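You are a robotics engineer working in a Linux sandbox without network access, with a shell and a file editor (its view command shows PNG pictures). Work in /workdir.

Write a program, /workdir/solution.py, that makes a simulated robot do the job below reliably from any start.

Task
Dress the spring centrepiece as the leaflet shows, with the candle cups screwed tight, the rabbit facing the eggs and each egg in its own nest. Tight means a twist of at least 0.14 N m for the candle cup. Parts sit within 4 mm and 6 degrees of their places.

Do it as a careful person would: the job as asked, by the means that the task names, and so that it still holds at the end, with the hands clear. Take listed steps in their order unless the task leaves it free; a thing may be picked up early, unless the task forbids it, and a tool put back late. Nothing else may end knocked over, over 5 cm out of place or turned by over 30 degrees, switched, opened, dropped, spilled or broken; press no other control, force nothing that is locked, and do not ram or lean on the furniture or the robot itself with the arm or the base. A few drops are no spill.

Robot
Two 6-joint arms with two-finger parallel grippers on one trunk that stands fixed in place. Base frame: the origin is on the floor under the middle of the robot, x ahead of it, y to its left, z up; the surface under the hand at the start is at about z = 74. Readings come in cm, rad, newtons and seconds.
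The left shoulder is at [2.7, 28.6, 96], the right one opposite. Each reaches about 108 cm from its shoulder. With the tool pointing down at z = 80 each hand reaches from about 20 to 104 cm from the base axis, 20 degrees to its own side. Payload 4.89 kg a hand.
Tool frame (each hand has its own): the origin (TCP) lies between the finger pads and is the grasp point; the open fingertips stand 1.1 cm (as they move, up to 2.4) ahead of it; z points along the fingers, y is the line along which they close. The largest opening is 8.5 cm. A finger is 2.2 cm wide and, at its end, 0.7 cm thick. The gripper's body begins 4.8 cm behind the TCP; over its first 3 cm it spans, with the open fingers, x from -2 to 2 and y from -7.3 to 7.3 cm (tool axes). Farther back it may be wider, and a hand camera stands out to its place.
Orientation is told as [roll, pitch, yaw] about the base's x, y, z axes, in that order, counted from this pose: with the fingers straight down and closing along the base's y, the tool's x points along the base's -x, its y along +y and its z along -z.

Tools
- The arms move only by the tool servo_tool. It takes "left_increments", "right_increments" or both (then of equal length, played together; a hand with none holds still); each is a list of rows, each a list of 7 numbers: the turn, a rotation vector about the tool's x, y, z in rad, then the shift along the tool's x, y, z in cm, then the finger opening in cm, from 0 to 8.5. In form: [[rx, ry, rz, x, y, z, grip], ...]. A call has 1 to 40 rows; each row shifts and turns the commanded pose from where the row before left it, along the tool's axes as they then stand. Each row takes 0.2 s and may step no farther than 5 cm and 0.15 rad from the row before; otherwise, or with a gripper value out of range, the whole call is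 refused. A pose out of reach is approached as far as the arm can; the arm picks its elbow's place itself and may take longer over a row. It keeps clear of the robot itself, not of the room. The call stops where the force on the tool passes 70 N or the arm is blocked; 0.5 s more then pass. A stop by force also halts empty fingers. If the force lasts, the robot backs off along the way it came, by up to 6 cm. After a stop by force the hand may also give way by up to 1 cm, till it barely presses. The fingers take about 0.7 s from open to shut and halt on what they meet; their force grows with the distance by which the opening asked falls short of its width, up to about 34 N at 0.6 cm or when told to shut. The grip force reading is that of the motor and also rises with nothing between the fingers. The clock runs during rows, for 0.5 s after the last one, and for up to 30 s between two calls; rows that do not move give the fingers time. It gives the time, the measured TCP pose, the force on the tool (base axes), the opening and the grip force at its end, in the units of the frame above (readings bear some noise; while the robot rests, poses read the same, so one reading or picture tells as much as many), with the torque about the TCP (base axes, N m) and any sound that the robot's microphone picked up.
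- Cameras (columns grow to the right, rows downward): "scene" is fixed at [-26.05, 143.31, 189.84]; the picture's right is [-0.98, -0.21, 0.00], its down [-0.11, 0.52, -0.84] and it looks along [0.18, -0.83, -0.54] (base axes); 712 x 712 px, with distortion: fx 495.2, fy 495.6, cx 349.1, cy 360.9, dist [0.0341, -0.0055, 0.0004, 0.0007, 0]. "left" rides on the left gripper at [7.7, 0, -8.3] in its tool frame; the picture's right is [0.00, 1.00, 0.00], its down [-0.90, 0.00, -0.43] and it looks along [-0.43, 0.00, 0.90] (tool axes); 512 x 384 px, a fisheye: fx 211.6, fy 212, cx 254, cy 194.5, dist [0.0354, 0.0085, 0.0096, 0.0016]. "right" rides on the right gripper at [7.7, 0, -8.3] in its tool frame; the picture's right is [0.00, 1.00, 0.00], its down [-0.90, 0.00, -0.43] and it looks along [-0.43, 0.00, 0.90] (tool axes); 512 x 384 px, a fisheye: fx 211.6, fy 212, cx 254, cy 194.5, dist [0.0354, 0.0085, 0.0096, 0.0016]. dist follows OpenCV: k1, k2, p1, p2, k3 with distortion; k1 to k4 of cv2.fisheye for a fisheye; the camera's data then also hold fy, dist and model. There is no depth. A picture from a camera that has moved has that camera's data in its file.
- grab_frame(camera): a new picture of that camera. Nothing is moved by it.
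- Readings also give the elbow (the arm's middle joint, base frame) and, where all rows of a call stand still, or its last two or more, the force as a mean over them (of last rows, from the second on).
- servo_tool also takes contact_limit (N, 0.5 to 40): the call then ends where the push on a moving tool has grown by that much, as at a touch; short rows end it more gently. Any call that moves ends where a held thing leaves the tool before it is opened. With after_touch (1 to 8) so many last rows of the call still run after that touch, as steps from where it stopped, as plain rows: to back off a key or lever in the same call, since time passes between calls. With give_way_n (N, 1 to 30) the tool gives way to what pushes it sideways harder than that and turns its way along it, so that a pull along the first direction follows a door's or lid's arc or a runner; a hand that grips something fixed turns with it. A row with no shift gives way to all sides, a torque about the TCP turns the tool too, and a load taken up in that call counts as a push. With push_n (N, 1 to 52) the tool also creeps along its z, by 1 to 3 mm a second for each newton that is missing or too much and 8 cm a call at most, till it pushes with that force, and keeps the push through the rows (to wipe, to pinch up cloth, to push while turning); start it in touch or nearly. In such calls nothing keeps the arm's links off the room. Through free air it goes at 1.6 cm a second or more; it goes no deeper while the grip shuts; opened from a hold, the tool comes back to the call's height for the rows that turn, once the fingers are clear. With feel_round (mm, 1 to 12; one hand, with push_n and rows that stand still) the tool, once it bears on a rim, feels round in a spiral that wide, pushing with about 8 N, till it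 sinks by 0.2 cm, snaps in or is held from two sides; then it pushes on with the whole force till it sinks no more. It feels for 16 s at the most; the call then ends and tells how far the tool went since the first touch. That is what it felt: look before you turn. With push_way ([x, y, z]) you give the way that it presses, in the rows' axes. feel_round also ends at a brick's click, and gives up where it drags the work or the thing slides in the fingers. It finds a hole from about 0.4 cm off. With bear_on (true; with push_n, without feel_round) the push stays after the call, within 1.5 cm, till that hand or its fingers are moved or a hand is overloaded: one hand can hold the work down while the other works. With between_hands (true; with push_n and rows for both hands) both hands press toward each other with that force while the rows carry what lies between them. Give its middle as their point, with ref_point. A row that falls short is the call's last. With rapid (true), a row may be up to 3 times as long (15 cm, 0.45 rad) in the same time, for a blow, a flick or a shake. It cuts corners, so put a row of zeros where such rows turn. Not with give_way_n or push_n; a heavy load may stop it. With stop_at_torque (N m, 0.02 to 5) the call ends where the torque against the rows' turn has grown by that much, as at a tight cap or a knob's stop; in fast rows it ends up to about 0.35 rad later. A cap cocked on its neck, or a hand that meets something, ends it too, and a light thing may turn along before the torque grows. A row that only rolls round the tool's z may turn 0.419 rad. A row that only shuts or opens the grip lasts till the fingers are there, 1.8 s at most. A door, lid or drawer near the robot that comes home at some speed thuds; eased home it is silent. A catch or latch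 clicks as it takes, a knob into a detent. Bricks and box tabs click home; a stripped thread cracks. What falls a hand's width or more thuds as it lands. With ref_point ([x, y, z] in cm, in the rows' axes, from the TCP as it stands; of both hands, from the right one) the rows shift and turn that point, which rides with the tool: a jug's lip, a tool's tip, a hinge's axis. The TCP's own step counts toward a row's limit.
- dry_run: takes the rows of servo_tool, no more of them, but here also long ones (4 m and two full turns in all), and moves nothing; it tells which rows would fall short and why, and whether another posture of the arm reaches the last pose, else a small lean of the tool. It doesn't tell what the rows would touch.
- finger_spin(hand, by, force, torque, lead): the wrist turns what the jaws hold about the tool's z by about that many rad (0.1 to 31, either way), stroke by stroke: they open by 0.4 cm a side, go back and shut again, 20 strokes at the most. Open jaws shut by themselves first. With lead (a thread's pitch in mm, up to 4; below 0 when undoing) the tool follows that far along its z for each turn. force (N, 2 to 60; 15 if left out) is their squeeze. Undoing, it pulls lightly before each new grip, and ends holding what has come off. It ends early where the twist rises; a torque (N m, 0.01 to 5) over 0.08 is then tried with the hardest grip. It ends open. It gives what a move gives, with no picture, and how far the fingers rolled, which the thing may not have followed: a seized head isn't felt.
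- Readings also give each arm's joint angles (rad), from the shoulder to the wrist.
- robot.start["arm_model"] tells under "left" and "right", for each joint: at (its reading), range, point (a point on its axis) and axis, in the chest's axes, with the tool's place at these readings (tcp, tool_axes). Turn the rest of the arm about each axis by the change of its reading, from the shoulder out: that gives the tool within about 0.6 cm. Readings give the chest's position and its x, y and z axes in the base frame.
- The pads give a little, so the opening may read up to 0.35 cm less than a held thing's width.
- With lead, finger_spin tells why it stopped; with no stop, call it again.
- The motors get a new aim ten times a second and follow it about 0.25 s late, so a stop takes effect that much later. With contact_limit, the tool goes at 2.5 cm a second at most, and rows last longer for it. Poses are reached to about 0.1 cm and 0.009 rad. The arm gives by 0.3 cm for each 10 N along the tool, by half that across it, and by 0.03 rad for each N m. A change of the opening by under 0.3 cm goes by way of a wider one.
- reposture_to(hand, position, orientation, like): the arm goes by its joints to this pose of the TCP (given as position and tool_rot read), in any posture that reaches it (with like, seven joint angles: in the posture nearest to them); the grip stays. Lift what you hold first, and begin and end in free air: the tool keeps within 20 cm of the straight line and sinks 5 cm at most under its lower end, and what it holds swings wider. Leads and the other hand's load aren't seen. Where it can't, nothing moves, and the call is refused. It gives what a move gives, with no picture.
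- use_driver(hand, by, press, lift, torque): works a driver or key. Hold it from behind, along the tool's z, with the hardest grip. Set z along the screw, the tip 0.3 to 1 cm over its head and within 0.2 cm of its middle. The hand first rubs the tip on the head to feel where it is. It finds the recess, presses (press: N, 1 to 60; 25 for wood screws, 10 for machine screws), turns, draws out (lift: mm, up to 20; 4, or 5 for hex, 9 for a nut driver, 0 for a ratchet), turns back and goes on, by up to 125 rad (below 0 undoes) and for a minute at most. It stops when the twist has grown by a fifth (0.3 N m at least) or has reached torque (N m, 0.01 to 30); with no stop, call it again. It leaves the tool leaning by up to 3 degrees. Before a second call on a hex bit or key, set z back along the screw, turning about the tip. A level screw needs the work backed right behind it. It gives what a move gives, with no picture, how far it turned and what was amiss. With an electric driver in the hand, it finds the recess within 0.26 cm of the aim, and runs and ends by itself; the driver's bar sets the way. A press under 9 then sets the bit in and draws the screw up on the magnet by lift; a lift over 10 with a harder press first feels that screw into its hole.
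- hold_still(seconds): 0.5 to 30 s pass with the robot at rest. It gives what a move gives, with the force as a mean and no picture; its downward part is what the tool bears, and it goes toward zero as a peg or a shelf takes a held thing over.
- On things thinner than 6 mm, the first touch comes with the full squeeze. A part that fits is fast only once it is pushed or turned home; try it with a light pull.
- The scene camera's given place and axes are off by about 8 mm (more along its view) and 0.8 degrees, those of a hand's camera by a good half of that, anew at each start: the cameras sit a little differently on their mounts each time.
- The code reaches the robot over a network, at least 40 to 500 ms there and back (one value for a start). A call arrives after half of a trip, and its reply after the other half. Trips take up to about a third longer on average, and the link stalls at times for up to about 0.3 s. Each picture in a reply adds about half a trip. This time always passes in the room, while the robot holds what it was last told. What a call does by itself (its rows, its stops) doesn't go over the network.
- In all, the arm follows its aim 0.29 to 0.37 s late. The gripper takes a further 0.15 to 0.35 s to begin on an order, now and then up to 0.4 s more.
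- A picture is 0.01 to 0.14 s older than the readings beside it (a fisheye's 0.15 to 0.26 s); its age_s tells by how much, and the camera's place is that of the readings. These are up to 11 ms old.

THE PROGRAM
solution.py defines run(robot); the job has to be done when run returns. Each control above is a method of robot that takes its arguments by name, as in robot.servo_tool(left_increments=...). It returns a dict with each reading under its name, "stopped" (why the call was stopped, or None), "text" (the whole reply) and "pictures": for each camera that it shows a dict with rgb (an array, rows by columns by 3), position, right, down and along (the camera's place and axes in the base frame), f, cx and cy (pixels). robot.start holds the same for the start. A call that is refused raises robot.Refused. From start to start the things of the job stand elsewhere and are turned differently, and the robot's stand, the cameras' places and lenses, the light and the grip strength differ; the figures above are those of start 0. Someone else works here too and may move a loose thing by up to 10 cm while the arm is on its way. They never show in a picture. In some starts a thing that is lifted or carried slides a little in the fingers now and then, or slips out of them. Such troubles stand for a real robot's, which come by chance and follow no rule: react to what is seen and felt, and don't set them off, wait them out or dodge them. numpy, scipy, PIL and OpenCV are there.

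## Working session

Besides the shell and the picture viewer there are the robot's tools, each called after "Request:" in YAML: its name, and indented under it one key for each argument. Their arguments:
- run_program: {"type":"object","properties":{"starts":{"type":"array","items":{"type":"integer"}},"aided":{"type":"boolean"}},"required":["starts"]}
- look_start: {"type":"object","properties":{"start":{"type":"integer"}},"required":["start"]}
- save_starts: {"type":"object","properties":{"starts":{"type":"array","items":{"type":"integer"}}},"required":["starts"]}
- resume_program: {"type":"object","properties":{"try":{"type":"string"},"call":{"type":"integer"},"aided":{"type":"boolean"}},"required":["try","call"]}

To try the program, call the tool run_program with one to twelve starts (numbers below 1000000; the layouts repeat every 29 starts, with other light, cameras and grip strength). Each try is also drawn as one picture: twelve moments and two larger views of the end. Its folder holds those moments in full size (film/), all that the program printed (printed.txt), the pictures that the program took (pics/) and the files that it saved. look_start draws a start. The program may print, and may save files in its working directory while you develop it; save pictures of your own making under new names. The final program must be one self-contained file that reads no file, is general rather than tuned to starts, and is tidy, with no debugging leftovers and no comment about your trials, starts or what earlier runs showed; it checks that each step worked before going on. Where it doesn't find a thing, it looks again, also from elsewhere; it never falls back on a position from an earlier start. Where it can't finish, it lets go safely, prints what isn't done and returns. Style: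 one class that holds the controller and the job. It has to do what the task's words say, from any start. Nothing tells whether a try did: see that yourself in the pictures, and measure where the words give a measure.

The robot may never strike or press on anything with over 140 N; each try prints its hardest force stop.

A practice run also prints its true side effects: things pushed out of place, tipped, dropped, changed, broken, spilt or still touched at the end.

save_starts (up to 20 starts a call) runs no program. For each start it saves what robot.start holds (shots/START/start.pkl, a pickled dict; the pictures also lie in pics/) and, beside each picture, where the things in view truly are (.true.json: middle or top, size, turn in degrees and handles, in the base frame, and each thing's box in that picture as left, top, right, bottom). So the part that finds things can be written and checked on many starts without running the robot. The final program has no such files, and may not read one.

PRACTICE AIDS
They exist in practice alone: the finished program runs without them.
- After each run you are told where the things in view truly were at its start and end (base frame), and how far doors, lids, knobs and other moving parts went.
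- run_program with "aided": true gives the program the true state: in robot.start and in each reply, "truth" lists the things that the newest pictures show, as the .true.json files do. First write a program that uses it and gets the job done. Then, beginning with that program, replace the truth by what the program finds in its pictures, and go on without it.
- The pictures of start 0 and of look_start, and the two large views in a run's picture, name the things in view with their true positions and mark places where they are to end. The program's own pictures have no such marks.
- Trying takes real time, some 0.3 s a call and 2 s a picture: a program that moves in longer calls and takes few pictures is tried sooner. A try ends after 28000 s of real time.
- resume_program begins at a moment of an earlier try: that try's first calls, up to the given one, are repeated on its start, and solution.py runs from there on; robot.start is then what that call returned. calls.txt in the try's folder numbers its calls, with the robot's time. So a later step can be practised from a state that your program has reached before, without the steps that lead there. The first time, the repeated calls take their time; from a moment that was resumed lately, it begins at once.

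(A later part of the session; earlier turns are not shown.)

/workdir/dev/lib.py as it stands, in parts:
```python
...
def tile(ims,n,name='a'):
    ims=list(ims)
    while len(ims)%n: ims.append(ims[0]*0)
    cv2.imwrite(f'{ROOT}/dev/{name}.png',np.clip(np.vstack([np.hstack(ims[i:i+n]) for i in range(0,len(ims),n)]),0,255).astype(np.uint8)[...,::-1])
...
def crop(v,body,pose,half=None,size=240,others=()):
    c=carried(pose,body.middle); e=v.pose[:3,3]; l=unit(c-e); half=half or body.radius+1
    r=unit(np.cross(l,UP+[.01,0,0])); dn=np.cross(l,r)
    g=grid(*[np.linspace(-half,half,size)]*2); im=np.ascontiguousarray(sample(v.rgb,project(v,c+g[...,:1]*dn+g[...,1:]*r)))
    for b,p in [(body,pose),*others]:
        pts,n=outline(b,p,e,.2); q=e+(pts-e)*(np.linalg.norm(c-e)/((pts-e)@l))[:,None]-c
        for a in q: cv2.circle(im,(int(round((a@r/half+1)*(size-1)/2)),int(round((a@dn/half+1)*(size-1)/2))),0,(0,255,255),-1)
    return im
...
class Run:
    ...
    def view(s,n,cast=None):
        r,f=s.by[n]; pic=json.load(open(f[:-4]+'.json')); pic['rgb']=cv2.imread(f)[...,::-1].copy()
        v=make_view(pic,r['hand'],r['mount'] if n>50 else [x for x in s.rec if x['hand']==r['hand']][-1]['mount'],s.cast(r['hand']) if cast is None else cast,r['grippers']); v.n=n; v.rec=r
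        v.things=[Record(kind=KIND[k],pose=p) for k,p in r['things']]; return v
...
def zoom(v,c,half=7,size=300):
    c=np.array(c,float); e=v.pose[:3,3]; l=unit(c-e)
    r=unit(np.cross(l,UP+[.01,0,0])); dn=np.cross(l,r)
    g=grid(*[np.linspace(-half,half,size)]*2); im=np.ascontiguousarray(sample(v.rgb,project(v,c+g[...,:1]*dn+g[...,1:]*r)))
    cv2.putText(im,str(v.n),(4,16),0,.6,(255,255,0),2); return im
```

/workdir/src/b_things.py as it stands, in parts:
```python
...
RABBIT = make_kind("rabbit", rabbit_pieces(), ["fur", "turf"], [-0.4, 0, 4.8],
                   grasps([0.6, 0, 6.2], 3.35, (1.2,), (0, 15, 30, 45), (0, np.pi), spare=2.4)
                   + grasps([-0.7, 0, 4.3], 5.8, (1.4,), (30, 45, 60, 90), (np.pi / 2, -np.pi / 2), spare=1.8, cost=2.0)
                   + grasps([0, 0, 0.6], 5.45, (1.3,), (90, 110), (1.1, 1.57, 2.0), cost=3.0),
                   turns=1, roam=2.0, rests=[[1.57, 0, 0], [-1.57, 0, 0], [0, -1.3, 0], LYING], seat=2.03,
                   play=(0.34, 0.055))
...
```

```bash
cd /workdir; cat dev/hooks.py dev/mk.sh dev/odd.py dev/lib.py dev/fake.py dev/x_mix.py dev/x_drop.py
```

```text
# ================================================================ development only
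import pickle, time, traceback, resource
np.set_printoptions(precision=2, suppress=True, linewidth=200)
_log = open('log.txt', 'w'); _crops = []; _records = []
def say(*a): print(*a, file=_log, flush=True)
def _crop(v, kind, pose, label, size=150):
    c=carried(pose,kind.middle); e=v.pose[:3,3]; l=unit(c-e); half=kind.radius+1.2
    r=unit(np.cross(l,UP+[.01,0,0])); dn=np.cross(l,r)
    g=grid(*[np.linspace(-half,half,size)]*2); im=np.ascontiguousarray(sample(v.rgb,project(v,c+g[...,:1]*dn+g[...,1:]*r)))
    pts,n=outline(kind,pose,e,.3); q=e+(pts-e)*(np.linalg.norm(c-e)/((pts-e)@l))[:,None]-c
    for a in q: cv2.circle(im,(int(round((a@r/half+1)*(size-1)/2)),int(round((a@dn/half+1)*(size-1)/2))),0,(0,255,255),-1)
    cv2.putText(im,label,(1,10),0,.36,(255,255,0),1); _crops.append(im)
def _sheet():
    for k in range(0,len(_crops),70):
        ims=_crops[k:k+70]
        while len(ims)%10: ims.append(ims[0]*0)
        cv2.imwrite(f'sheet{k//70}.jpg',np.vstack([np.hstack(ims[i:i+10]) for i in range(0,len(ims),10)])[...,::-1])
    pickle.dump(_records,open('records.pkl','wb'))
_fit=fit; _last=[None]
def fit(*a,**k):
    _last[0]=_fit(*a,**k); return _last[0]
def _err(kind,pose,goal):
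    i=aligned(kind,pose,goal); return '%s %s'%(carried(pose,kind.core)-carried(i,kind.core),np.round(np.degrees(turn_vector(pose[:3,:3]@i[:3,:3].T)),1))
class Dev(Centrepiece):
    n=0
    def at(self): return '[%d %.0f]'%(self.n,self.reading['t'])
    def call(self,name,**k):
        self.n+=1
        try: return super().call(name,**k)
        except self.robot.Refused as e: say(self.at(),'REFUSED',name,e); raise
        finally:
            r=self.reading; o={a:b for a,b in k.items() if 'incr' not in a and a not in('seconds','push_way')}
            h=k.get('hand') or ('left' if 'left_increments' in k else 'right')
            snd=[l for l in r.get('text','').split('\n') if 'sound' in l.lower() or 'heard' in l.lower()]
            if (r['stopped'] and not ('contact_limit' in o and o['contact_limit']==4 and 'as much as was asked' in r['stopped'])) or name=='finger_spin' or 'push_n' in o or snd:
                say(self.at(),'  ',name,h,o,r['stopped'],r[h+'_wrist_force'],r[h+'_width'],r.get('fingers rolled') if name=='finger_spin' else '',self.tool(h)[:3,3],snd or '')
    def play(self,hand,poses,**o):
        r=super().play(hand,poses,**o)
        if not o and gap(self.tool(hand),poses[-1])>1:
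            say(self.at(),'SHORT',hand,poses[-1][:3,3],poses[-1][:3,2],self.tool(hand)[:3,3],self.tool(hand)[:3,2],self.reading[hand+'_joint angles'],self.tool(OTHER[hand])[:3,3],self.reading['text'][:400].replace('\n',' | '))
            pickle.dump((hand,poses,dict(self.aim)),open('short%d.pkl'%self.n,'wb'))
        return r
    def look(self,*hands):
        vs=super().look(*hands)
        for v in vs:
            self.n+=1; v.n=self.n
            _records.append(dict(n=self.n,aim=dict(self.aim),grip=dict(self.grip),table=self.table,hand=v.hand,pose=v.pose,grippers=v.grippers,bed=self.bed,mount=self.mounts[v.hand],things=[(t.kind.name,t.pose) for t in self.known()],held=self.held and self.held.thing.kind.name))
        return vs
    def get_bearings(self):
        super().get_bearings()
        say(self.at(),'bed',self.bed[:3,3],'%.2f'%np.degrees(heading(self.bed)),'missing',[t.kind.name for t in self.things if t.pose is None],'cpu %.0f'%time.process_time())
        for t in self.things:
            if t.pose is not None: _crop(t.views[0],t.kind,t.pose,t.kind.name)
    def find_missing(self,views,fallen,near=None):
        m=[t for t in self.things if t.pose is None]; super().find_missing(views,fallen,near)
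        if fallen:
            for t in m:
                say(self.at(),'SEARCH',t.kind.name,near,None if t.pose is None else (carried(t.pose,t.kind.core),round(np.degrees(lean(t.pose)))))
                if t.pose is not None: _crop(t.views[0],t.kind,t.pose,'%d found'%self.n)
    def plan(self,thing,place):
        p=super().plan(thing,place); tl=lambda T:np.degrees(np.arccos(min(1,-T[2,2])))
        say(self.at(),'PLAN',thing.kind.name,thing.pose[:3,3],'lean %.0f'%np.degrees(lean(thing.pose)),p.hand,'RELAY' if p.place is not place else '',p.place.pose[:3,3],'cost %.1f tilt %.0f %.0f room %.1f %.1f'%(p.cost,tl(p.pick.tool),tl((p.put or p.pick).tool),p.pick.room,(p.put or p.pick).room),'cpu %.0f'%time.process_time())
        return p
    def approach(self,thing,plan):
        b=thing.pose; look=self.look; seen=[]
        self.look=lambda *h:(seen.extend(look(*h)),seen[-len(h):])[1]
        try: r=super().approach(thing,plan)
        finally: del self.look
        say(self.at(),'  near %.2f'%_last[0].score,None if thing.pose is None else _err(thing.kind,thing.pose,b),'' if r is not None else 'AGAIN')
        _crop(seen[0],thing.kind,thing.pose if len(seen)==1 else b,'%d near'%seen[0].n)
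        return r
    def pick(self,thing,plan,tool):
        super().pick(thing,plan,tool); say(self.at(),'  width',self.held.width,self.reading[plan.hand+'_width'])
    def hand_over(self,place):
        say(self.at(),'  HAND OVER from',self.held.hand); self.note=''; r=super().hand_over(place); say(self.at(),'  HAND OVER done',self.held.width,self.reading['left_wrist_force'],self.reading['right_wrist_force']); return r
    def follow_bed(self,views):
        b=self.bed; super().follow_bed(views)
        self.note='bed %s %s'%((inv(b)@self.bed)[:2,3],'LOST' if self.bed_lost else '')
    def check_neighbours(self,thing,views):
        r=super().check_neighbours(thing,views)
        if not r: say(self.at(),'  NEIGHBOUR moved')
        return r
    def attempt(self,step,*a):
        r=super().attempt(step,*a)
        if r is not None: say(self.at(),'TROUBLE',step.__name__,repr(r))
        return r
    def review(self):
        say(self.at(),'REVIEW'); super().review()
    def lose(self,thing):
        say(self.at(),'  lose',thing.kind.name,thing.pose[:3,3]); super().lose(thing)
    def fit_held(self,views):
        t=self.held.thing; b=t.pose; f=super().fit_held(views)
        say(self.at(),'  held %.2f/%.1f'%(f.score,f.shown),_err(t.kind,t.pose,b),self.note)
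        for v in views: _crop(v,t.kind,t.pose,'%d held %.2f'%(v.n,f.score))
        return f
    def lower(self,place,tool,feel):
        t=self.held.thing; h=self.held.hand; r=super().lower(place,tool,feel)
        say(self.at(),'  lower',r if r else 'FAILED',(inv(self.bed)@t.pose)[:3,3]-place.pose[:3,3],self.reading[h+'_wrist_force'])
        return r
    def measure(self,thing,place,views):
        f=super().measure(thing,place,views)
        say(self.at(),'  inspect',thing.kind.name,f.good if f.good else 'FAILED','%.2f/%.1f'%(f.score,f.shown),_err(thing.kind,f.pose,self.bed@place.pose))
        for v in views[:1 if thing.place and f.good else 2]: _crop(v,thing.kind,f.pose,'%d in %.2f'%(getattr(v,'n',0),f.score))
        return f
    def fill(self,place):
        if LIMIT and self.n>LIMIT: raise KeyboardInterrupt
        super().fill(place)
def run(robot):
    d=Dev(robot)
    try: PREPARE(d); d.run()
    except KeyboardInterrupt: print('limit')
    except Exception: traceback.print_exc(); say(traceback.format_exc())
    finally:
        _sheet(); print(d.at(),'cpu %.0f mem %d'%(time.process_time(),resource.getrusage(0).ru_maxrss/1024))
LIMIT=1100
PREPARE=lambda d:None
#!/bin/bash
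cd /workdir
if [ "$1" = final ]; then cat src/*.py > solution.py; else cat src/*.py dev/hooks.py $1 > solution.py; fi
python -m py_compile solution.py && wc -l solution.py
import sys,re,itertools
# prints only the unusual lines of a log, each with the plan it belongs to
for d in sys.argv[1:]:
    print('=====',d); plan=None; last=None; rep=0; review=False
    for l in open(d+'/log.txt'):
        l=re.sub(r' +',' ',l.rstrip()); l=re.sub(r'stopped in row \d+ \(\w+ hand\):|; the commanded pose.*?(?= \[)| cpu \d+','',l)
        body=l.split('] ',1)[-1]
        if 'REVIEW' in l: plan=l; continue
        if 'PLAN' in l:
            plan=l; c=float(re.search(r'cost ([\d.]+)',l).group(1))
            if c<8.5: continue
        else:
            odd=any(w in l for w in('TROUBLE','SEARCH','NEIGH','AGAIN','LOST','REFUSED','lose','Trace','Error','File','HAND','DROP','SHORT','WICK')) or ('inspect' in l and 'FAILED' in l) or ('servo_tool' in l and 'feel_round' not in l) or "['" in l and 'missing' in l
            m=re.search(r'held ([\d.]+)/[\d.]+ \[(.*?)\] \[(.*?)\]',l)
            if m: odd=odd or float(m.group(1))<.48 or max(abs(float(x)) for x in m.group(2).split())>.45 or max(abs(float(x)) for x in m.group(3).split())>9
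            if 'lower FAILED' in l: rep+=1; odd=odd or rep>1
            if 'lower True' in l: rep=0
            if not odd: continue
        if body==last: continue
        last=body
        if plan: print(plan[:150]); 
        if plan!=l: print('    ',l[:190])
        plan=None
import pickle,glob,os,sys,time
ROOT='/workdir'
for f in sorted(glob.glob(ROOT+'/src/[a-r]_*.py')): exec(compile(open(f).read(),f,'exec'))
np.set_printoptions(precision=2,suppress=True,linewidth=170)
def dataset(s):
    return pickle.load(open(sorted(glob.glob(f'{ROOT}/runs/0[01][0-9]_start{s}/data.pkl'))[-1],'rb'))
def truth(d):
    T={}
    for e in d:
        t=e['truth']; t=t['things'] if isinstance(t,dict) else t
        for x in t or []: T[(x['name'],tuple(x['centre']))]=x
    return list(T.values())
def calibrated(s):
    f=f'{ROOT}/dev/cache/cal{s}.pkl'; d=dataset(s)
    if not os.path.exists(f):
        os.makedirs(ROOT+'/dev/cache',exist_ok=True)
        tb=[t for t in truth(d) if 'bed' in t['name']][0]
        bed0=frame([*tb['centre'][:2],74],yawed(np.radians(tb['yaw']+90)))
        vs=[make_view(e['pic'],e['hand'],e['mount'],{e['hand']:(e['tool'],e['width'])}) for e in d]
        m0={e['hand']:e['mount'] for e in d}
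        rs=[find_rings(v,bed0,1.5,0.036) for v in vs]
        def un(p): return {h:nudged(m0[h],p[6*i:6*i+6]) for i,h in enumerate(HANDS)},frame(bed0[:3,3]+[p[12],p[13],0],bed0[:3,:3]@yawed(p[14]))
        def res(p):
            m,bed=un(p); e=[]
            for v,r in zip(vs,rs):
                v.pose=v.tool@m[v.hand]
                if len(r.numbers)>3: e.append(ring_errors(v,r,bed))
            return np.concatenate(e)
        pickle.dump(un(least_squares(res,np.zeros(15),loss='soft_l1',f_scale=.3).x),open(f,'wb'))
    m,bed=pickle.load(open(f,'rb'))
    vs=[make_view(e['pic'],e['hand'],m[e['hand']],{e['hand']:(e['tool'],e['width'])}) for e in d]
    for v,e in zip(vs,d): v.tag=e['tag']
    return vs,bed,truth(d),m
def tile(ims,n,name='a'):
    ims=list(ims)
    while len(ims)%n: ims.append(ims[0]*0)
    cv2.imwrite(f'{ROOT}/dev/{name}.png',np.clip(np.vstack([np.hstack(ims[i:i+n]) for i in range(0,len(ims),n)]),0,255).astype(np.uint8)[...,::-1])
STAND=[2,2,1e-3,1e-3,1e-3,1.]; FREE=[2,2,2,.5,.5,.5]
def crop(v,body,pose,half=None,size=240,others=()):
    c=carried(pose,body.middle); e=v.pose[:3,3]; l=unit(c-e); half=half or body.radius+1
    r=unit(np.cross(l,UP+[.01,0,0])); dn=np.cross(l,r)
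    g=grid(*[np.linspace(-half,half,size)]*2); im=np.ascontiguousarray(sample(v.rgb,project(v,c+g[...,:1]*dn+g[...,1:]*r)))
    for b,p in [(body,pose),*others]:
        pts,n=outline(b,p,e,.2); q=e+(pts-e)*(np.linalg.norm(c-e)/((pts-e)@l))[:,None]-c
        for a in q: cv2.circle(im,(int(round((a@r/half+1)*(size-1)/2)),int(round((a@dn/half+1)*(size-1)/2))),0,(0,255,255),-1)
    return im
def nearest(vs,p,n=4):
    ok=[v for v in vs if sample(v.free,project(v,np.array([p]*2)))[0]>.99]
    return sorted(ok,key=lambda v:np.linalg.norm(v.pose[:3,3]-p))[:n]
def xviews(run,s):
    m,bed=pickle.load(open(f'{ROOT}/dev/cache/cal{s}.pkl','rb')); d=pickle.load(open(f'{ROOT}/runs/{run}_start{s}/x.pkl','rb'))
    vs=[make_view(e['pic'],e['hand'],m[e['hand']],{e['hand']:(e['tool'],e['width'])}) for e in d]
    for v,e in zip(vs,d): v.tag=e['tag']; v.tools=e['tools']; v.truth=e['truth']
    return vs,bed
KIND={k.name:k for k in [CARROT,BALL,GREEN,YELLOW,BLUE,PINK,FENCE,RABBIT,TALL,SHORT,SPOOL,CUP,LEAFLET]}
def world(s):
    w=pickle.load(open(f'{ROOT}/dev/cache/world{s}.pkl','rb')); w['things']=[Record(kind=KIND[n],pose=p) for n,p in w['things']]; return w
import json

class Run:
    def __init__(s,name):
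        s.casts={}; s.dir=f'{ROOT}/runs/{name}'; s.rec=pickle.load(open(s.dir+'/records.pkl','rb'))
        fs=[f for f in sorted(glob.glob(s.dir+'/pics/*.png'),key=lambda f:int(os.path.basename(f).split('_')[0])) if not os.path.basename(f).startswith('000')]
        fs=fs[len(fs)-len(s.rec):]
        s.by={r['n']:(r,f) for r,f in zip(s.rec,fs)}
    def cast(s,hand):
        if hand not in s.casts:
            c=np.zeros(3)
            for _ in range(2): c=np.median([s.view(r['n'],c).cast for r in s.rec[:16] if r['hand']==hand],0)
            s.casts[hand]=c
        return s.casts[hand]
    def view(s,n,cast=None):
        r,f=s.by[n]; pic=json.load(open(f[:-4]+'.json')); pic['rgb']=cv2.imread(f)[...,::-1].copy()
        v=make_view(pic,r['hand'],r['mount'] if n>50 else [x for x in s.rec if x['hand']==r['hand']][-1]['mount'],s.cast(r['hand']) if cast is None else cast,r['grippers']); v.n=n; v.rec=r
        v.things=[Record(kind=KIND[k],pose=p) for k,p in r['things']]; return v
    def show(s,ns,cols=3,scale=1,name='a'):
        ims=[]
        for n in ns:
            im=cv2.resize(s.view(n).rgb,None,fx=scale,fy=scale); cv2.putText(im,str(n),(4,16),0,.6,(255,255,0),2); ims.append(im)
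        tile(ims,cols,name)
def zoom(v,c,half=7,size=300):
    c=np.array(c,float); e=v.pose[:3,3]; l=unit(c-e)
    r=unit(np.cross(l,UP+[.01,0,0])); dn=np.cross(l,r)
    g=grid(*[np.linspace(-half,half,size)]*2); im=np.ascontiguousarray(sample(v.rgb,project(v,c+g[...,:1]*dn+g[...,1:]*r)))
    cv2.putText(im,str(v.n),(4,16),0,.6,(255,255,0),2); return im
exec(open('/workdir/dev/lib.py').read()); exec(open('/workdir/src/s_job.py').read())
def offline(s):
    class Rb: Refused=ValueError; start=pickle.load(open(f'/workdir/shots/{s}/start.pkl','rb'))
    return Centrepiece(Rb)
def at_record(name,n):
    R=Run(name); s=int(name.split('start')[1])%29; c=offline(s); v=R.view(n); r=v.rec
    c.bed=r['bed']; c.height=c.bed[2,3]; c.table=r.get('table') or world(s)['table']
    c.mounts={h:[x for x in R.rec if x['hand']==h][-1]['mount'] for h in HANDS}
    for t in v.things:
        if t.kind is LEAFLET: c.leaflet.pose=t.pose
        else: [o for o in c.things if o.kind is t.kind and o.pose is None][0].pose=t.pose
    first=[x for x in R.rec if x['n']>50][0]
    c.solids=furniture(c.table)+racks([Record(kind=KIND[k],pose=p) for k,p in first['things']],c.height)
    for h,(T,w) in r['grippers'].items(): c.aim[h]=T; c.grip[h]=w; c.reading[h+'_width']=w
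    if r['held']:
        _,_,h,t=min((np.linalg.norm(carried(t.pose,t.kind.core)-T[:3,3]),id(t),h,t) for t in c.known() if t.kind.name==r['held'] for h,(T,w) in r['grippers'].items())
        c.held=Record(hand=h,thing=t,pose=inv(c.aim[h])@t.pose,width=r['grippers'][h][1],opening=r['grippers'][h][1]+1)
    return c

_rng=[None]
class Dropper(Dev):
    def go(self,hand,corners,step=3.0):
        if self.held and self.held.hand==hand and step==2.2:
            k=self.held.thing.kind; key='egg' if 'egg' in k.name else 'candle' if k in (TALL,SHORT) else k.name
            self.seen[key]=self.seen.get(key,0)+1
            if self.drops.get(key)==self.seen[key]:
                poses=self.line(hand,corners,step); n=max(2,int(len(poses)*_rng[0].uniform(.3,.9)))
                self.play(hand,poses[:n])
                say(self.at(),'DROP',k.name,self.held.thing.pose[:3,3],'rel bed',carried(inv(self.bed),self.held.thing.pose[:3,3]))
                self.robot.servo_tool(**{hand+'_increments':[[0]*6+[min(8.5,self.held.width+1.5)]]})
                if self.play(hand,poses[n:] or poses[-1:]): raise RuntimeError('stopped')
                self.set_grip(hand,0); return
        super().go(hand,corners,step)
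class Mixer(Dropper):
    laid=()
    def wick_mark(self,thing,pose):
        n=self.n; m=super().wick_mark(thing,pose)
        say(self.at(),'WICK',thing.kind.name,'top' if pose[:3,2]@getattr(thing,'true',UP)>0 else 'bottom','%.4f'%m,'looked' if self.n>n else 'unseen')
        return m
    def fill(self,place):
        if place.kind in (TALL,SHORT) and place.kind.name not in self.laid:
            self.laid+=(place.kind.name,); thing=self.choose(place); rng=_rng[0]
            picks=self.rate(thing,thing.pose); opts=[]
            for number,rests in zip(range(3),self.resting_places(thing)):
                for rest in rests:
                    if lean(rest.pose)>1:
                        p=match_grasps(picks,self.rate(thing,self.bed@rest.pose)); p.place=rest
                        if p.cost<9: opts.append(p)
            if opts:
                p=opts[rng.integers(len(opts))]; p.hold=thing.kind.holds[p.number]
                say(self.at(),'DROP by laying',thing.kind.name,p.hand,p.cost,(self.bed@p.place.pose)[:3,3])
                tool=self.approach(thing,p)
                if tool is not None:
                    self.pick(thing,p,tool); self.put(p.place,p.put)
                    thing.true=thing.pose[:3,2].copy(); self.lose(thing)
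        super().fill(place)
def run(robot):
    d=Mixer(robot); rng=_rng[0]=np.random.default_rng(int(robot.start['pictures']['left']['rgb'].sum()))
    d.seen={}; d.drops={}
    for k in rng.permutation([2,3,4])[:2]:
        key,n=[('candle cup',2),('candle',2),('egg',4),('boxwood ball',4),('rabbit',1)][k]; d.drops[key]=int(rng.integers(1,n+1))
    print(d.drops)
    try: d.run()
    except KeyboardInterrupt: print('limit')
    except Exception: traceback.print_exc(); say(traceback.format_exc())
    finally:
        _sheet(); print(d.at(),'cpu %.0f mem %d'%(time.process_time(),resource.getrusage(0).ru_maxrss/1024))
LIMIT=1200

_rng=[None]
class Dropper(Dev):
    def go(self,hand,corners,step=3.0):
        if self.held and self.held.hand==hand and step==2.2:
            k=self.held.thing.kind; key='egg' if 'egg' in k.name else 'candle' if k in (TALL,SHORT) else k.name
            self.seen[key]=self.seen.get(key,0)+1
            if self.drops.get(key)==self.seen[key]:
                poses=self.line(hand,corners,step); n=max(2,int(len(poses)*_rng[0].uniform(.3,.9)))
                self.play(hand,poses[:n])
                say(self.at(),'DROP',k.name,self.held.thing.pose[:3,3],'rel bed',carried(inv(self.bed),self.held.thing.pose[:3,3]))
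                self.robot.servo_tool(**{hand+'_increments':[[0]*6+[min(8.5,self.held.width+1.5)]]})
                if self.play(hand,poses[n:] or poses[-1:]): raise RuntimeError('stopped')
                self.set_grip(hand,0); return
        super().go(hand,corners,step)
def run(robot):
    d=Dropper(robot); rng=_rng[0]=np.random.default_rng(int(robot.start['pictures']['left']['rgb'].sum()))
    d.seen={}; d.drops={}
    for k in rng.permutation(5)[:3]:
        key,n=[('candle cup',2),('candle',2),('egg',4),('boxwood ball',4),('rabbit',1)][k]; d.drops[key]=int(rng.integers(1,n+1))
    print(d.drops)
    try: d.run()
    except KeyboardInterrupt: print('limit')
    except Exception: traceback.print_exc(); say(traceback.format_exc())
    finally:
        _sheet(); print(d.at(),'cpu %.0f mem %d'%(time.process_time(),resource.getrusage(0).ru_maxrss/1024))
LIMIT=1200
```

```bash
cd /workdir; python dev/odd.py runs/023_start70 runs/023_start68 | cut -c1-200; ls runs/023_start70
```

```text
===== runs/023_start70
[171 522] PLAN rabbit [53.87 37.24 74. ] lean 0 left [2.18 0. 2.03] cost 0.8 tilt 0 0 room 2.0 2.0
     [183 552] held 0.49/1.3 [-0. -0.04 -2.47] [0.1 1.2 3.1] bed [0.04 0.02]
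     [188 562] held 0.37/1.6 [0. 0. 0.] [0. 0. 0.] bed [-0.02 0. ]
     [194 574] inspect rabbit FAILED 0.48/1.6 [-0.08 -0.12 0.65] [ 0.8 -0.1 -38.6]
     [205 597] inspect rabbit FAILED 0.37/2.2 [ 1.33 -0.82 -1.96] [74.3 53.7 63.2]
     [205 597] lose rabbit [71.07 -1.06 75.69]
     [205 597] TROUBLE fill RuntimeError("the rabbit doesn't sit right")
     [215 621] SEARCH rabbit [71.48 -1.09 77. ] None
     [239 687] SEARCH rabbit None None
     [263 752] TROUBLE look_for LookupError("the rabbit wasn't found")
     [287 815] SEARCH rabbit None None
     [311 880] TROUBLE fill LookupError("the rabbit wasn't found")
     [335 943] SEARCH rabbit None None
     [359 1008] SEARCH rabbit None (array([71.61, -0.51, 80.95]), 6)
[359 1008] PLAN rabbit [70.86 -0.57 76.2 ] lean 6 left [2.18 0. 2.03] cost 1.1 tilt 6 0 room 1.5 2.0
     [376 1072] inspect rabbit FAILED 0.62/1.5 [-0.06 -0.06 0.05] [-0.1 -0.7 3.4]
     [387 1095] inspect rabbit FAILED 0.58/2.3 [-0.03 -0.06 0.11] [0.4 0.1 3.9]
     [387 1095] TROUBLE fill RuntimeError("the rabbit doesn't sit right")
[479 1290] PLAN boxwood ball [ 63.91 -47.6 75.55] lean 87 right [ 3.49 14.9 1. ] cost 3.5 tilt 42 45 room 1.5 1.4
     [499 1341] servo_tool right {'push_n': 8, 'give_way_n': 2} None [-2.5, -0.9, 8.6] 3.55 [72.38 13.45 81.66]
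[504 1346] PLAN boxwood ball [ 86.81 -37.16 75.72] lean 91 right RELAY [ 23.25 -34.39 1.85] cost 6.6 tilt 1 0 room 1.9 2.0
     [511 1367] DROP boxwood ball [ 86.39 -35.15 79.42] rel bed [ 19.1 -33.42 5.42]
     [512 1372] lose boxwood ball [ 90.47 -36.22 78.43]
     [512 1372] TROUBLE fill RuntimeError('the boxwood ball slipped out of the fingers')
     [521 1386] SEARCH boxwood ball [ 88.99 -41.83 77. ] (array([ 84.58, -48.37, 75.86]), 88)
[521 1386] PLAN boxwood ball [ 80.64 -30.96 79.85] lean 135 right RELAY [ 27.34 -36.21 1.85] cost 10.1 tilt 19 33 room 1.3 0.6
[650 1690] PLAN pink egg [ 50.67 -17.87 74. ] lean 0 right [-6.6 9.39 1.7 ] cost 1.2 tilt 0 0 room 2.0 1.0
     [658 1708] DROP pink egg [ 54.07 -10.24 83.69] rel bed [-14.29 -9.97 9.69]
     [659 1713] lose pink egg [62.76 8.79 79.32]
     [659 1713] TROUBLE fill RuntimeError('the pink egg slipped out of the fingers')
     [669 1726] SEARCH pink egg [62.77 8.78 77. ] (array([51.56, -7.65, 75.68]), 102)
[686 1762] PLAN pink egg [55.52 25.9 74. ] lean 0 left [-6.6 9.39 1.7 ] cost 1.2 tilt 0 0 room 2.0 1.0
     [705 1800] DROP by laying short candle left 6.541261553738043 [96.41 49.38 76. ]
     [719 1834] lose short candle [96.48 49.34 76.05]
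     [728 1846] SEARCH short candle [95.57 45.96 77. ] (array([94.97, 45.79, 76.03]), 92)
     [728 1846] WICK short candle bottom 0.0260 unseen
     [731 1854] WICK short candle top 0.0347 looked
[731 1854] PLAN short candle [95.9 49.16 75.89] lean 88 left [ 2.4 -7.8 4.67] cost 6.3 tilt 43 45 room 2.0 1.7
     [750 1898] DROP by laying tall candle left 5.615555361576552 [58.14 22.93 76. ]
     [764 1934] lose tall candle [58.19 22.92 75.85]
     [775 1956] SEARCH tall candle [59.56 27.99 77. ] (array([60.14, 27.82, 76.03]), 90)
     [778 1963] WICK tall candle top 0.0448 looked
     [781 1969] WICK tall candle bottom 0.0089 looked
[781 1969] PLAN tall candle [58.77 22.75 76.02] lean 90 left [2.4 7.8 4.67] cost 5.7 tilt 45 45 room 2.0 2.0
     [789 1996] lose tall candle [59.51 19.45 93.11]
     [789 1996] servo_tool left {}  the held thing left the tool [-1.0, 0.4, 0.7] 0.0 [62.68 27.52 95.3 ] ['heard: thud']
     [789 1996] TROUBLE fill RuntimeError('the tall candle slipped out of the fingers')
     [798 2010] SEARCH tall candle [61.51 24.23 77. ] (array([61.76, 32.66, 76.06]), 89)
     [802 2024] WICK tall candle bottom 0.0067 looked
     [805 2035] WICK tall candle top 0.0493 looked
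===== runs/023_start68
[73 257] PLAN candle cup [59.52 26.21 74. ] lean 0 left [2.4 7.8 3.33] cost 0.9 tilt 0 0 room 2.0 2.0
     [80 275] TROUBLE fill RuntimeError('the fingers missed the candle cup')
[80 275] PLAN candle cup [59.54 26.24 74. ] lean 0 right [2.4 7.8 3.33] cost 1.2 tilt 0 0 room 2.0 2.0
     [84 285] lose candle cup [59.54 26.24 74. ]
     [95 311] SEARCH candle cup [59.54 26.24 77. ] (array([54.14, 31.35, 76.19]), 0)
     [95 311] near 0.28 [-5.4 5.11 -0. ] [-0. -0. 0.] AGAIN
[126 480] PLAN fence [69.38 25.38 75. ] lean 0 right [ 7.88 -11. 1.2 ] cost 2.1 tilt 15 15 room 1.9 1.6
     [145 528] servo_tool right {'push_n': 8, 'give_way_n': 2} None [2.5, 1.6, -0.1] 0.8 [ 82.32 -12.47 81.33]
[190 620] PLAN rabbit [84.5 49.33 74. ] lean 0 left [2.18 0. 2.03] cost 1.5 tilt 15 15 room 2.0 2.0
     [208 667] inspect rabbit FAILED 0.60/1.4 [-0.08 -0.01 0.02] [-0.4 0.8 -3.3]
     [218 690] inspect rabbit FAILED 0.68/2.3 [-0.07 0.02 0.09] [-0.3 -0.1 -4.7]
     [218 690] TROUBLE fill RuntimeError("the rabbit doesn't sit right")
[218 690] PLAN rabbit [76.01 -1.44 76.11] lean 0 right [2.18 0. 2.03] cost 1.1 tilt 0 0 room 2.0 2.0
     [241 747] inspect rabbit FAILED 0.66/1.5 [ 0.06 -0.09 0.1 ] [-0.4 -0.1 3.2]
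     [252 774] inspect rabbit FAILED 0.58/2.2 [ 0.11 -0.05 0.1 ] [-0.6 0.5 3.7]
     [252 774] TROUBLE fill RuntimeError("the rabbit doesn't sit right")
[379 1094] PLAN boxwood ball [ 91.97 -35.44 75.53] lean 91 right RELAY [ 14.53 -39.56 1.85] cost 8.4 tilt 29 30 room 1.3 2.0
     [386 1117] DROP boxwood ball [ 89.76 -36.8 80.47] rel bed [ 13.99 -36.02 6.48]
     [387 1122] lose boxwood ball [ 90.51 -40.34 78.46]
     [387 1122] TROUBLE fill RuntimeError('the boxwood ball slipped out of the fingers')
     [396 1139] SEARCH boxwood ball [ 88.97 -45.94 77. ] (array([ 87.8 , -35.23, 75.76]), 89)
[442 1275] PLAN green egg [53.65 8.28 74. ] lean 0 left [-6.6 -9.39 1.7 ] cost 1.3 tilt 0 0 room 2.0 1.0
     [449 1297] DROP green egg [57.14 3.38 83.64] rel bed [-16.46 5.89 9.64]
     [450 1302] lose green egg [ 67.99 -11.42 79.59]
     [450 1302] TROUBLE fill RuntimeError('the green egg slipped out of the fingers')
     [461 1327] SEARCH green egg [ 67.98 -11.42 77. ] (array([59.95, 2.6 , 75.67]), 97)
[461 1327] PLAN green egg [57.98 3.54 75.95] lean 97 left RELAY [-17.63 14.59 0. ] cost 8.3 tilt 27 70 room 0.9 2.0
     [476 1372] SHORT left [48.32 16.06 78.87] [ 0.81 -0.47 -0.34] [50.41 14.93 78.15] [ 0.81 -0.47 -0.35] [0.094, 1.164, 0.0, 2.417, 4.763, 1.173, -0.162] [60.21 8.96 92.47] t: 1372.5 | left_pos
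     [477 1374] TROUBLE fill RuntimeError("the left hand didn't get where it was sent (it fell short)")
[536 1509] PLAN pink egg [ 57.27 -47.05 74. ] lean 0 right [-6.6 9.39 1.7 ] cost 1.2 tilt 0 0 room 2.0 1.0
     [554 1551] DROP by laying short candle left 6.543204141086654 [90.41 43.38 76. ]
     [569 1596] lose short candle [90.54 43.38 76.1 ]
     [578 1613] SEARCH short candle [89.61 40. 77. ] (array([89.19, 39.73, 76.02]), 92)
     [581 1620] WICK short candle bottom 0.0109 looked
     [585 1633] WICK short candle top 0.0396 looked
[585 1633] PLAN short candle [90.03 43.13 75.9 ] lean 88 left [ 2.4 -7.8 4.67] cost 6.1 tilt 43 45 room 2.0 1.7
     [603 1681] DROP by laying tall candle left 5.809755468534128 [54.88 32.55 76. ]
     [617 1722] lose tall candle [54.71 32.44 75.9 ]
     [628 1743] SEARCH tall candle [57.33 27.9 77. ] (array([57.86, 28.31, 75.99]), 90)
     [633 1762] WICK tall candle top 0.0614 looked
     [636 1773] WICK tall candle bottom 0.0106 looked
calls.txt
film
film.png
log.txt
pics
printed.txt
records.pkl
sheet0.jpg
sheet1.jpg
sheet2.jpg
solution.py
```

```bash
cd /workdir; grep -h -A12 "PLAN rabbit" runs/01[567]_start*/log.txt | grep -E "PLAN rabbit|held|inspect rabbit|near" | awk '/PLAN rabbit/{f=1} /PLAN (carrot|fence)/{f=0} f' | cut -c1-170 | head -150
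```

```text
[164 496] PLAN rabbit [48.59 32.84 74.06] lean 0 left  [2.18 0.   1.9 ] cost 0.7 tilt 0 0 room 2.0 2.0 cpu 76
[167 502]   near 0.85 [-0.    0.02  0.  ] [-0.   0.   0.4] 
[176 522]   held 0.76/0.9 [-0.08  0.04  0.04] [-0.8  0.5 -1.3] bed [-0.    0.05] outline 0.56/1.6 [-0.01  0.12]
[186 543]   near 0.74 [ 0.03 -0.03  0.  ] [0.3 0.2 0. ] 
[194 560]   held 0.73/0.9 [-0.05  0.01  0.04] [-0.  0.  0.] bed [ 0.   -0.03] outline 0.50/1.3 [ 0.09 -0.18]
[178 516] PLAN rabbit [54.83 21.98 74.03] lean 0 left  [2.18 0.   1.9 ] cost 1.5 tilt 15 15 room 2.0 2.0 cpu 82
[181 521]   near 0.77 [0.03 0.03 0.  ] [ 0.   0.  -0.2] 
[190 543]   held 0.70/1.0 [-0.   -0.02 -0.03] [-0.4  2.6  2.2] bed [0.05 0.01] outline 0.55/1.5 [0.02 0.  ]
[200 566]   near 0.79 [0.   0.02 0.  ] [-0.   0.2  0. ] 
[209 588]   held 0.69/0.9 [-0.    0.03  0.08] [2.1 0.3 0. ] bed [-0.01  0.02] outline 0.56/1.3 [ 0.14 -0.19]
[181 608] PLAN rabbit [67.52 38.05 74.02] lean 0 left  [2.18 0.   2.03] cost 1.5 tilt 15 15 room 2.0 2.0 cpu 85
[184 617]   near 0.75 [-0.01 -0.02 -0.  ] [-0.  -0.   0.5] 
[193 641]   held 0.63/1.2 [-0.08 -0.01 -0.08] [ 0.  0. -0.] bed [-0.01  0.02] 
[198 649]   held 0.60/1.2 [ 0.02 -0.    0.01] [0. 0. 0.] bed [-0.01  0.02] 
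[204 660]   inspect rabbit True 0.61/1.5 [ 0.07 -0.01  0.01] [-0.  -0.2 -0.9]
[207 670]   near 0.71 [-0.    0.01 -0.  ] [0.1 0.  0. ] 
[216 695]   held 0.73/0.9 [-0.   -0.02 -0.02] [-1.3  1.4 -0. ] bed [ 0.02 -0.01] 
[154 514] PLAN rabbit [53.86 37.25 74.02] lean 0 left  [2.18 0.   2.03] cost 0.8 tilt 0 0 room 2.0 2.0 cpu 72
[157 521]   near 0.83 [0.03 0.01 0.  ] [-0.  -0.   0.1] 
[166 544]   held 0.62/1.1 [-0.04  0.01 -0.03] [-1.1  1.2 -2.4] bed [-0.01  0.04] 
[172 555]   inspect rabbit True 0.60/1.5 [ 0.06 -0.    0.02] [ 0.3 -0.7  0.5]
[175 566]   near 0.73 [ 0.01 -0.01  0.  ] [0.2 0.2 0. ] 
[184 590]   held 0.74/0.9 [-0.03  0.01  0.08] [ 0.  0. -0.] bed [ 0.   -0.01] 
[231 697] PLAN rabbit [45.7  11.49 73.99] lean 0 left  [2.18 0.   2.03] cost 1.0 tilt 0 0 room 2.0 2.0 cpu 85
[234 703]   near 0.73 [ 0.   -0.03  0.  ] [-0.   0.  -0.2] 
[243 724]   held 0.62/1.1 [-0.05  0.05 -0.03] [-1.   1.9  0.2] bed [-0.01  0.02] 
[249 735]   inspect rabbit True 0.64/1.5 [-0.06 -0.06  0.08] [-0.6  1.2 -1.7]
[252 747]   near 0.76 [0.03 0.01 0.  ] [-0.   0.3  0. ] 
[261 772]   held 0.73/0.9 [-0.01  0.04 -0.02] [1.8 1.2 0. ] bed [0.01 0.02] 
[162 506] PLAN rabbit [66.69 20.07 73.99] lean 0 left  [2.18 0.   2.03] cost 1.5 tilt 15 15 room 2.0 2.0 cpu 69
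[165 511]   near 0.76 [0.05 0.   0.  ] [ 0.  -0.  -0.9] 
[170 524]    servo_tool left {} stopped in row 9 (left hand): the held thing left the tool; the commanded pose is now the measured one [0.2, 0.6, 0.0] 0.0  [67.65 18.19 9
[179 537] PLAN rabbit [65.94 18.82 73.99] lean 0 left  [2.18 0.   2.03] cost 1.6 tilt 15 15 room 2.0 2.0 cpu 75
[183 552]   near 0.79 [ 0.01  0.01 -0.  ] [ 0.  -0.   0.1] 
[191 571]   held 0.60/1.1 [-0.   -0.02 -0.04] [ 0.4  0.8 -1.2] bed [-0.02  0.04] 
[197 580]   inspect rabbit True 0.64/1.4 [-0.05  0.03  0.02] [ 0.1 -0.1 -0.4]
[200 589]   near 0.74 [ 0.01 -0.01  0.  ] [ 0.1  0.3 -0. ] 
[209 612]   held 0.75/0.9 [ 0.03 -0.01 -0.01] [ 0.  0. -0.] bed [ 0.01 -0.01] 
[176 551] PLAN rabbit [65.78 28.14 74.04] lean 0 left  [2.18 0.   2.03] cost 1.3 tilt 15 15 room 2.0 2.0 cpu 75
[179 558]   near 0.81 [ 0.03  0.02 -0.  ] [-0.  -0.  -0.3] 
[188 582]   held 0.61/1.3 [ 0.1  -0.03 -0.08] [-0.   2.1 -0.4] bed [-0.03  0.03] 
[194 592]   inspect rabbit True 0.65/1.4 [-0.04 -0.11 -0.01] [-0.3  0.1 -3.6]
[197 602]   near 0.69 [-0.06 -0.01  0.  ] [ 0. -0. -0.] 
[206 627]   held 0.70/0.9 [ 0.05  0.01 -0.02] [2.2 0.9 0. ] bed [-0.02  0.01] 
[188 555] PLAN rabbit [76.64 43.23 74.04] lean 0 left  [2.18 0.   2.03] cost 1.5 tilt 0 0 room 2.0 2.0 cpu 75
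[191 561]   near 0.69 [ 0.03 -0.07 -0.  ] [-0.   0.   1.4] 
[200 586]   held 0.64/1.1 [-0.11  0.01 -0.02] [-0.9  1.5  0.2] bed [0.   0.04] 
[206 596]   inspect rabbit True 0.63/1.5 [ 0.04 -0.03  0.03] [-0.   0.8 -0.1]
[209 606]   near 0.70 [-0.02  0.02  0.  ] [ 0.1  0.3 -0. ] 
[218 629]   held 0.72/1.0 [-0.05  0.    0.04] [-0.  0.  0.] bed [-0.02  0.02] 
[160 503] PLAN rabbit [52.78 46.79 74.01] lean 0 left  [2.18 0.   2.03] cost 0.8 tilt 0 0 room 2.0 2.0 cpu 65
[163 510]   near 0.83 [-0.01  0.01 -0.  ] [-0.  -0.  -0.8] 
[172 532]   held 0.71/1.1 [-0.11  0.   -0.06] [-0.5  0.6  1.7] bed [0.   0.05] 
[177 540]   held 0.70/1.1 [-0.01 -0.05  0.06] [0. 0. 0.] bed [ 0.02 -0.02] 
[179 554]    servo_tool left {'push_n': 8, 'feel_round': 3} stopped in row 4 (left hand): it sank and bears again, or is held from two sides; the commanded pose is now th
[184 558]   inspect rabbit True 0.59/1.4 [-0.01 -0.11  0.02] [ 0.2  1.9 -0.3]
[187 570]   near 0.73 [-0.06  0.03 -0.  ] [ 0.2 -0.3  0. ] 
[196 595]   held 0.72/0.9 [0.05 0.   0.03] [-1.3  1.2  0. ] bed [-0.03  0.04] 
[174 582] PLAN rabbit [46.42 29.36 74.01] lean 0 left  [2.18 0.   2.03] cost 1.1 tilt 0 0 room 2.0 2.0 cpu 66
[177 593]   near 0.83 [ 0.01 -0.    0.  ] [ 0.  -0.   0.1] 
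[186 616]   held 0.65/1.1 [-0.17  0.03 -0.03] [-1.3  2.6  0.9] bed [-0.    0.03] 
[192 627]   inspect rabbit True 0.66/1.4 [-0.08 -0.    0.07] [ 0.1  1.3 -0.1]
[195 640]   near 0.73 [ 0.01 -0.01  0.  ] [0.2 0.1 0. ] 
[204 665]   held 0.78/1.0 [ 0.04  0.01 -0.  ] [-0.8  1.2 -0. ] bed [-0.01  0.03] 
[166 514] PLAN rabbit [73.42 39.1  74.02] lean 0 left  [2.18 0.   2.03] cost 1.7 tilt 0 0 room 2.0 2.0 cpu 74
[169 520]   near 0.76 [-0.06 -0.06 -0.  ] [-0.   0.  -2.7] 
[178 543]   held 0.63/1.1 [-0.08  0.04  0.02] [-1.5  1.7 -0.6] bed [-0.01  0.02] 
[183 550]   held 0.65/1.1 [-0.   -0.01 -0.02] [ 0. -0.  0.] bed [ 0.01 -0.01] 
[190 578]   inspect rabbit True 0.62/1.5 [ 0.06 -0.04  0.06] [-1.8  0.2  2.4]
[193 588]   near 0.73 [-0.02  0.03  0.  ] [0.2 0.2 0. ] 
[202 611]   held 0.76/0.9 [ 0.12  0.01 -0.02] [-0.1  2.1  0. ] bed [ 0.02 -0.02] 
[183 578] PLAN rabbit [49.56 28.99 73.94] lean 0 left  [2.18 0.   2.03] cost 1.2 tilt 0 0 room 2.0 2.0 cpu 84
[186 584]   near 0.84 [-0.    0.03 -0.  ] [-0.   0.   0.3] 
[195 608]   held 0.65/1.2 [0.04 0.01 0.06] [-1.1  1.2 -0.9] bed [-0.    0.01] 
[200 616]   held 0.67/1.2 [-0.02  0.    0.03] [-0.2 -0.1 -1.8] bed [-0.01  0.02] 
[206 626]   inspect rabbit True 0.61/1.5 [-0.07 -0.04  0.09] [-0.8 -0.4  1.5]
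[209 637]   near 0.74 [ 0.03 -0.02 -0.  ] [ 0.  0. -0.] 
[218 662]   held 0.77/0.9 [-0.04 -0.01  0.01] [-0.6  1.4 -0. ] bed [-0.01 -0.01] 
[166 546] PLAN rabbit [54.41 33.24 73.96] lean 0 left  [2.18 0.   2.03] cost 1.4 tilt 0 0 room 2.0 2.0 cpu 71
[169 552]   near 0.80 [0.03 0.03 0.  ] [-0.  -0.   0.4] 
[178 578]   held 0.63/1.2 [-0.03 -0.01  0.01] [-0.5  1.  -0.2] bed [-0.03  0.03] 
[184 588]   inspect rabbit True 0.60/1.7 [-0.03 -0.1   0.01] [-1.  -0.8 -0.7]
[187 599]   near 0.80 [-0.   -0.01 -0.  ] [-0. -0.  0.] 
[196 625]   held 0.71/1.0 [0.01 0.01 0.01] [-0.  0.  0.] bed [-0.01  0.01] 
[149 489] PLAN rabbit [82.9  30.91 73.98] lean 0 left  [2.18 0.   2.03] cost 1.7 tilt 15 15 room 1.1 2.0 cpu 74
[152 499]   near 0.79 [-0.02  0.03  0.  ] [0. 0. 1.] 
[161 522]   held 0.65/1.0 [ 0.08 -0.03 -0.05] [ 0.2 -0.  -4. ] bed [-0.03  0.02] 
[166 530]   held 0.64/1.0 [ 0.05  0.01 -0.03] [-0.1  0.7 -1.9] bed [-0.    0.01] 
[172 540]   inspect rabbit True 0.59/1.6 [-0.07 -0.04  0.  ] [ 0.  -0.7 -0.2]
[175 549]   near 0.70 [-0.01  0.   -0.  ] [0.2 0.1 0. ] 
[184 572]   held 0.75/0.9 [ 0.04  0.01 -0.06] [-0.5  1.2 -0. ] bed [-0.01  0.  ] 
[183 600] PLAN rabbit [68.21 24.38 74.01] lean 0 left  [2.18 0.   2.03] cost 1.1 tilt 0 0 room 2.0 2.0 cpu 73
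[186 607]   near 0.85 [-0.01  0.03 -0.  ] [ 0.   0.  -0.3] 
[195 630]   held 0.64/1.0 [-0.13  0.01 -0.05] [-0. -0.  0.] bed [ 0. -0.] 
[200 638]   held 0.68/1.0 [0.03 0.02 0.02] [-1.1  0.2 -0.5] bed [-0.01  0.  ] 
[206 649]   inspect rabbit True 0.62/1.5 [-0.   -0.04  0.03] [ 0.4  1.2 -0.4]
[209 659]   near 0.71 [-0.02  0.05  0.  ] [-0.1  0.1  0. ] 
[218 684]   held 0.71/0.9 [-0.02  0.01  0.07] [-1.4  0.4  0. ] bed [0.02 0.02] 
[178 577] PLAN rabbit [51.46 35.44 74.04] lean 0 left  [2.18 0.   2.03] cost 0.8 tilt 0 0 room 2.0 2.0 cpu 74
[181 585]   near 0.81 [ 0.04  0.04 -0.  ] [-0.  -0.   0.3] 
[190 608]   held 0.66/1.0 [-0.01  0.05 -0.02] [-1.2  1.4 -1.7] bed [ 0.02 -0.03] 
[195 617]   held 0.64/1.0 [-0.   -0.   -0.03] [ 0.  0. -0.] bed [0.   0.03] 
[202 646]   inspect rabbit True 0.57/1.5 [0.   0.04 0.05] [0.3 1.  1.3]
[205 658]   near 0.78 [0. 0. 0.] [-0.   0.1 -0. ] 
[214 682]   held 0.75/0.9 [-0.03  0.    0.03] [-0.  0.  0.] bed [-0.  0.] 
[160 503] PLAN rabbit [82.2  30.29 73.98] lean 0 left  [2.18 0.   2.03] cost 1.8 tilt 15 15 room 2.0 2.0 cpu 71
[163 514]   near 0.71 [-0.04  0.03 -0.  ] [0.  0.  0.2] 
[172 537]   held 0.64/1.4 [-0.11 -0.01  0.06] [-0.6  1.   1.4] bed [-0.01  0.02] 
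[178 547]   inspect rabbit True 0.63/1.5 [-0.03  0.02  0.06] [-0.1 -0.5 -1.7]
[181 556]   near 0.74 [-0.04  0.01 -0.  ] [ 0.1 -0.1  0. ] 
[190 580]   held 0.72/0.9 [-0.07  0.01  0.09] [-0.  0.  0.] bed [-0.02 -0.01] 
[185 606] PLAN rabbit [69.3  37.54 73.99] lean 0 left  [2.18 0.   2.03] cost 1.1 tilt 0 0 room 2.0 2.0 cpu 114
[188 612]   near 0.78 [-0.01 -0.02 -0.  ] [-0.   0.   0.7] 
[197 635]   held 0.59/1.1 [-0.13 -0.01 -0.05] [ 0. -0. -0.] bed [-0.01 -0.  ] 
[202 643]   held 0.66/1.1 [ 0.05 -0.    0.05] [-0.9  1.1 -0.4] bed [-0.01  0.02] 
[209 671]   inspect rabbit True 0.59/1.4 [ 0.03 -0.02  0.08] [-0.4  0.7  3. ]
[212 682]   near 0.60 [-0.19  0.12  0.  ] [-0.  -0.2 -0. ] 
[221 706]   held 0.70/0.9 [ 0.12 -0.   -0.  ] [-2.2  1.  -0. ] bed [0.01 0.03] 
```

```bash
cd /workdir; sed -n '/PLAN rabbit/,+16p' runs/023_start70/log.txt | head -24 | cut -c1-220; cat > /tmp/a.py <<'E'
exec(open('/workdir/dev/lib.py').read())
R=Run('023_start70'); ns=[n for n in R.by if 170<n<216]; print(ns)
ims=[]
for n in ns[:12]:
    v=R.view(n); t=[t for t in v.things if t.kind is RABBIT]
    if t: im=crop(v,RABBIT,t[0].pose,half=8,size=330); cv2.putText(im,str(n),(4,16),0,.6,(255,255,0),2)
    else: im=zoom(v,[71,-1,80],8,330)
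    ims.append(im)
tile(ims,4)
E
python /tmp/a.py
```

```text
[171 522] PLAN rabbit [53.87 37.24 74.  ] lean 0 left  [2.18 0.   2.03] cost 0.8 tilt 0 0 room 2.0 2.0 cpu 73
[174 528]   near 0.81 [ 0.02  0.02 -0.  ] [ 0.  -0.  -0.3] 
[177 538]   width 3.32 2.97
[183 552]   held 0.49/1.3 [-0.   -0.04 -2.47] [0.1 1.2 3.1] bed [0.04 0.02] 
[188 562]   held 0.37/1.6 [0. 0. 0.] [0. 0. 0.] bed [-0.02  0.  ] 
[189 570]   lower True [ 0.1  -0.07 -0.35] [1.4, 0.1, 0.8]
[194 574]   inspect rabbit FAILED 0.48/1.6 [-0.08 -0.12  0.65] [  0.8  -0.1 -38.6]
[205 597]   inspect rabbit FAILED 0.37/2.2 [ 1.33 -0.82 -1.96] [74.3 53.7 63.2]
[205 597]   lose rabbit [71.07 -1.06 75.69]
[205 597] TROUBLE fill RuntimeError("the rabbit doesn't sit right")
[215 621] SEARCH rabbit [71.48 -1.09 77.  ] None
[239 687] SEARCH rabbit None None
[263 752] SEARCH rabbit None None
[263 752] TROUBLE look_for LookupError("the rabbit wasn't found")
[287 815] SEARCH rabbit None None
[311 880] SEARCH rabbit None None
[311 880] TROUBLE fill LookupError("the rabbit wasn't found")
[359 1008] PLAN rabbit [70.86 -0.57 76.2 ] lean 6 left  [2.18 0.   2.03] cost 1.1 tilt 6 0 room 1.5 2.0 cpu 1090
[362 1042]   near 0.47 [ 0.06 -0.05 -0.01] [ 3.9  4.9 -1.9] 
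[365 1050]   width 3.26 3.26
[370 1060]   held 0.57/1.1 [ 0.07 -0.1   0.39] [-1.7 -2.   0.2] bed [ 0.01 -0.02] 
[371 1068]   lower True [-0.05  0.01  0.2 ] [-0.1, 1.3, 1.5]
[376 1072]   inspect rabbit FAILED 0.62/1.5 [-0.06 -0.06  0.05] [-0.1 -0.7  3.4]
[387 1095]   inspect rabbit FAILED 0.58/2.3 [-0.03 -0.06  0.11] [0.4 0.1 3.9]
[171, 174, 182, 183, 187, 188, 193, 194, 197, 201, 205, 208, 212, 215]
```

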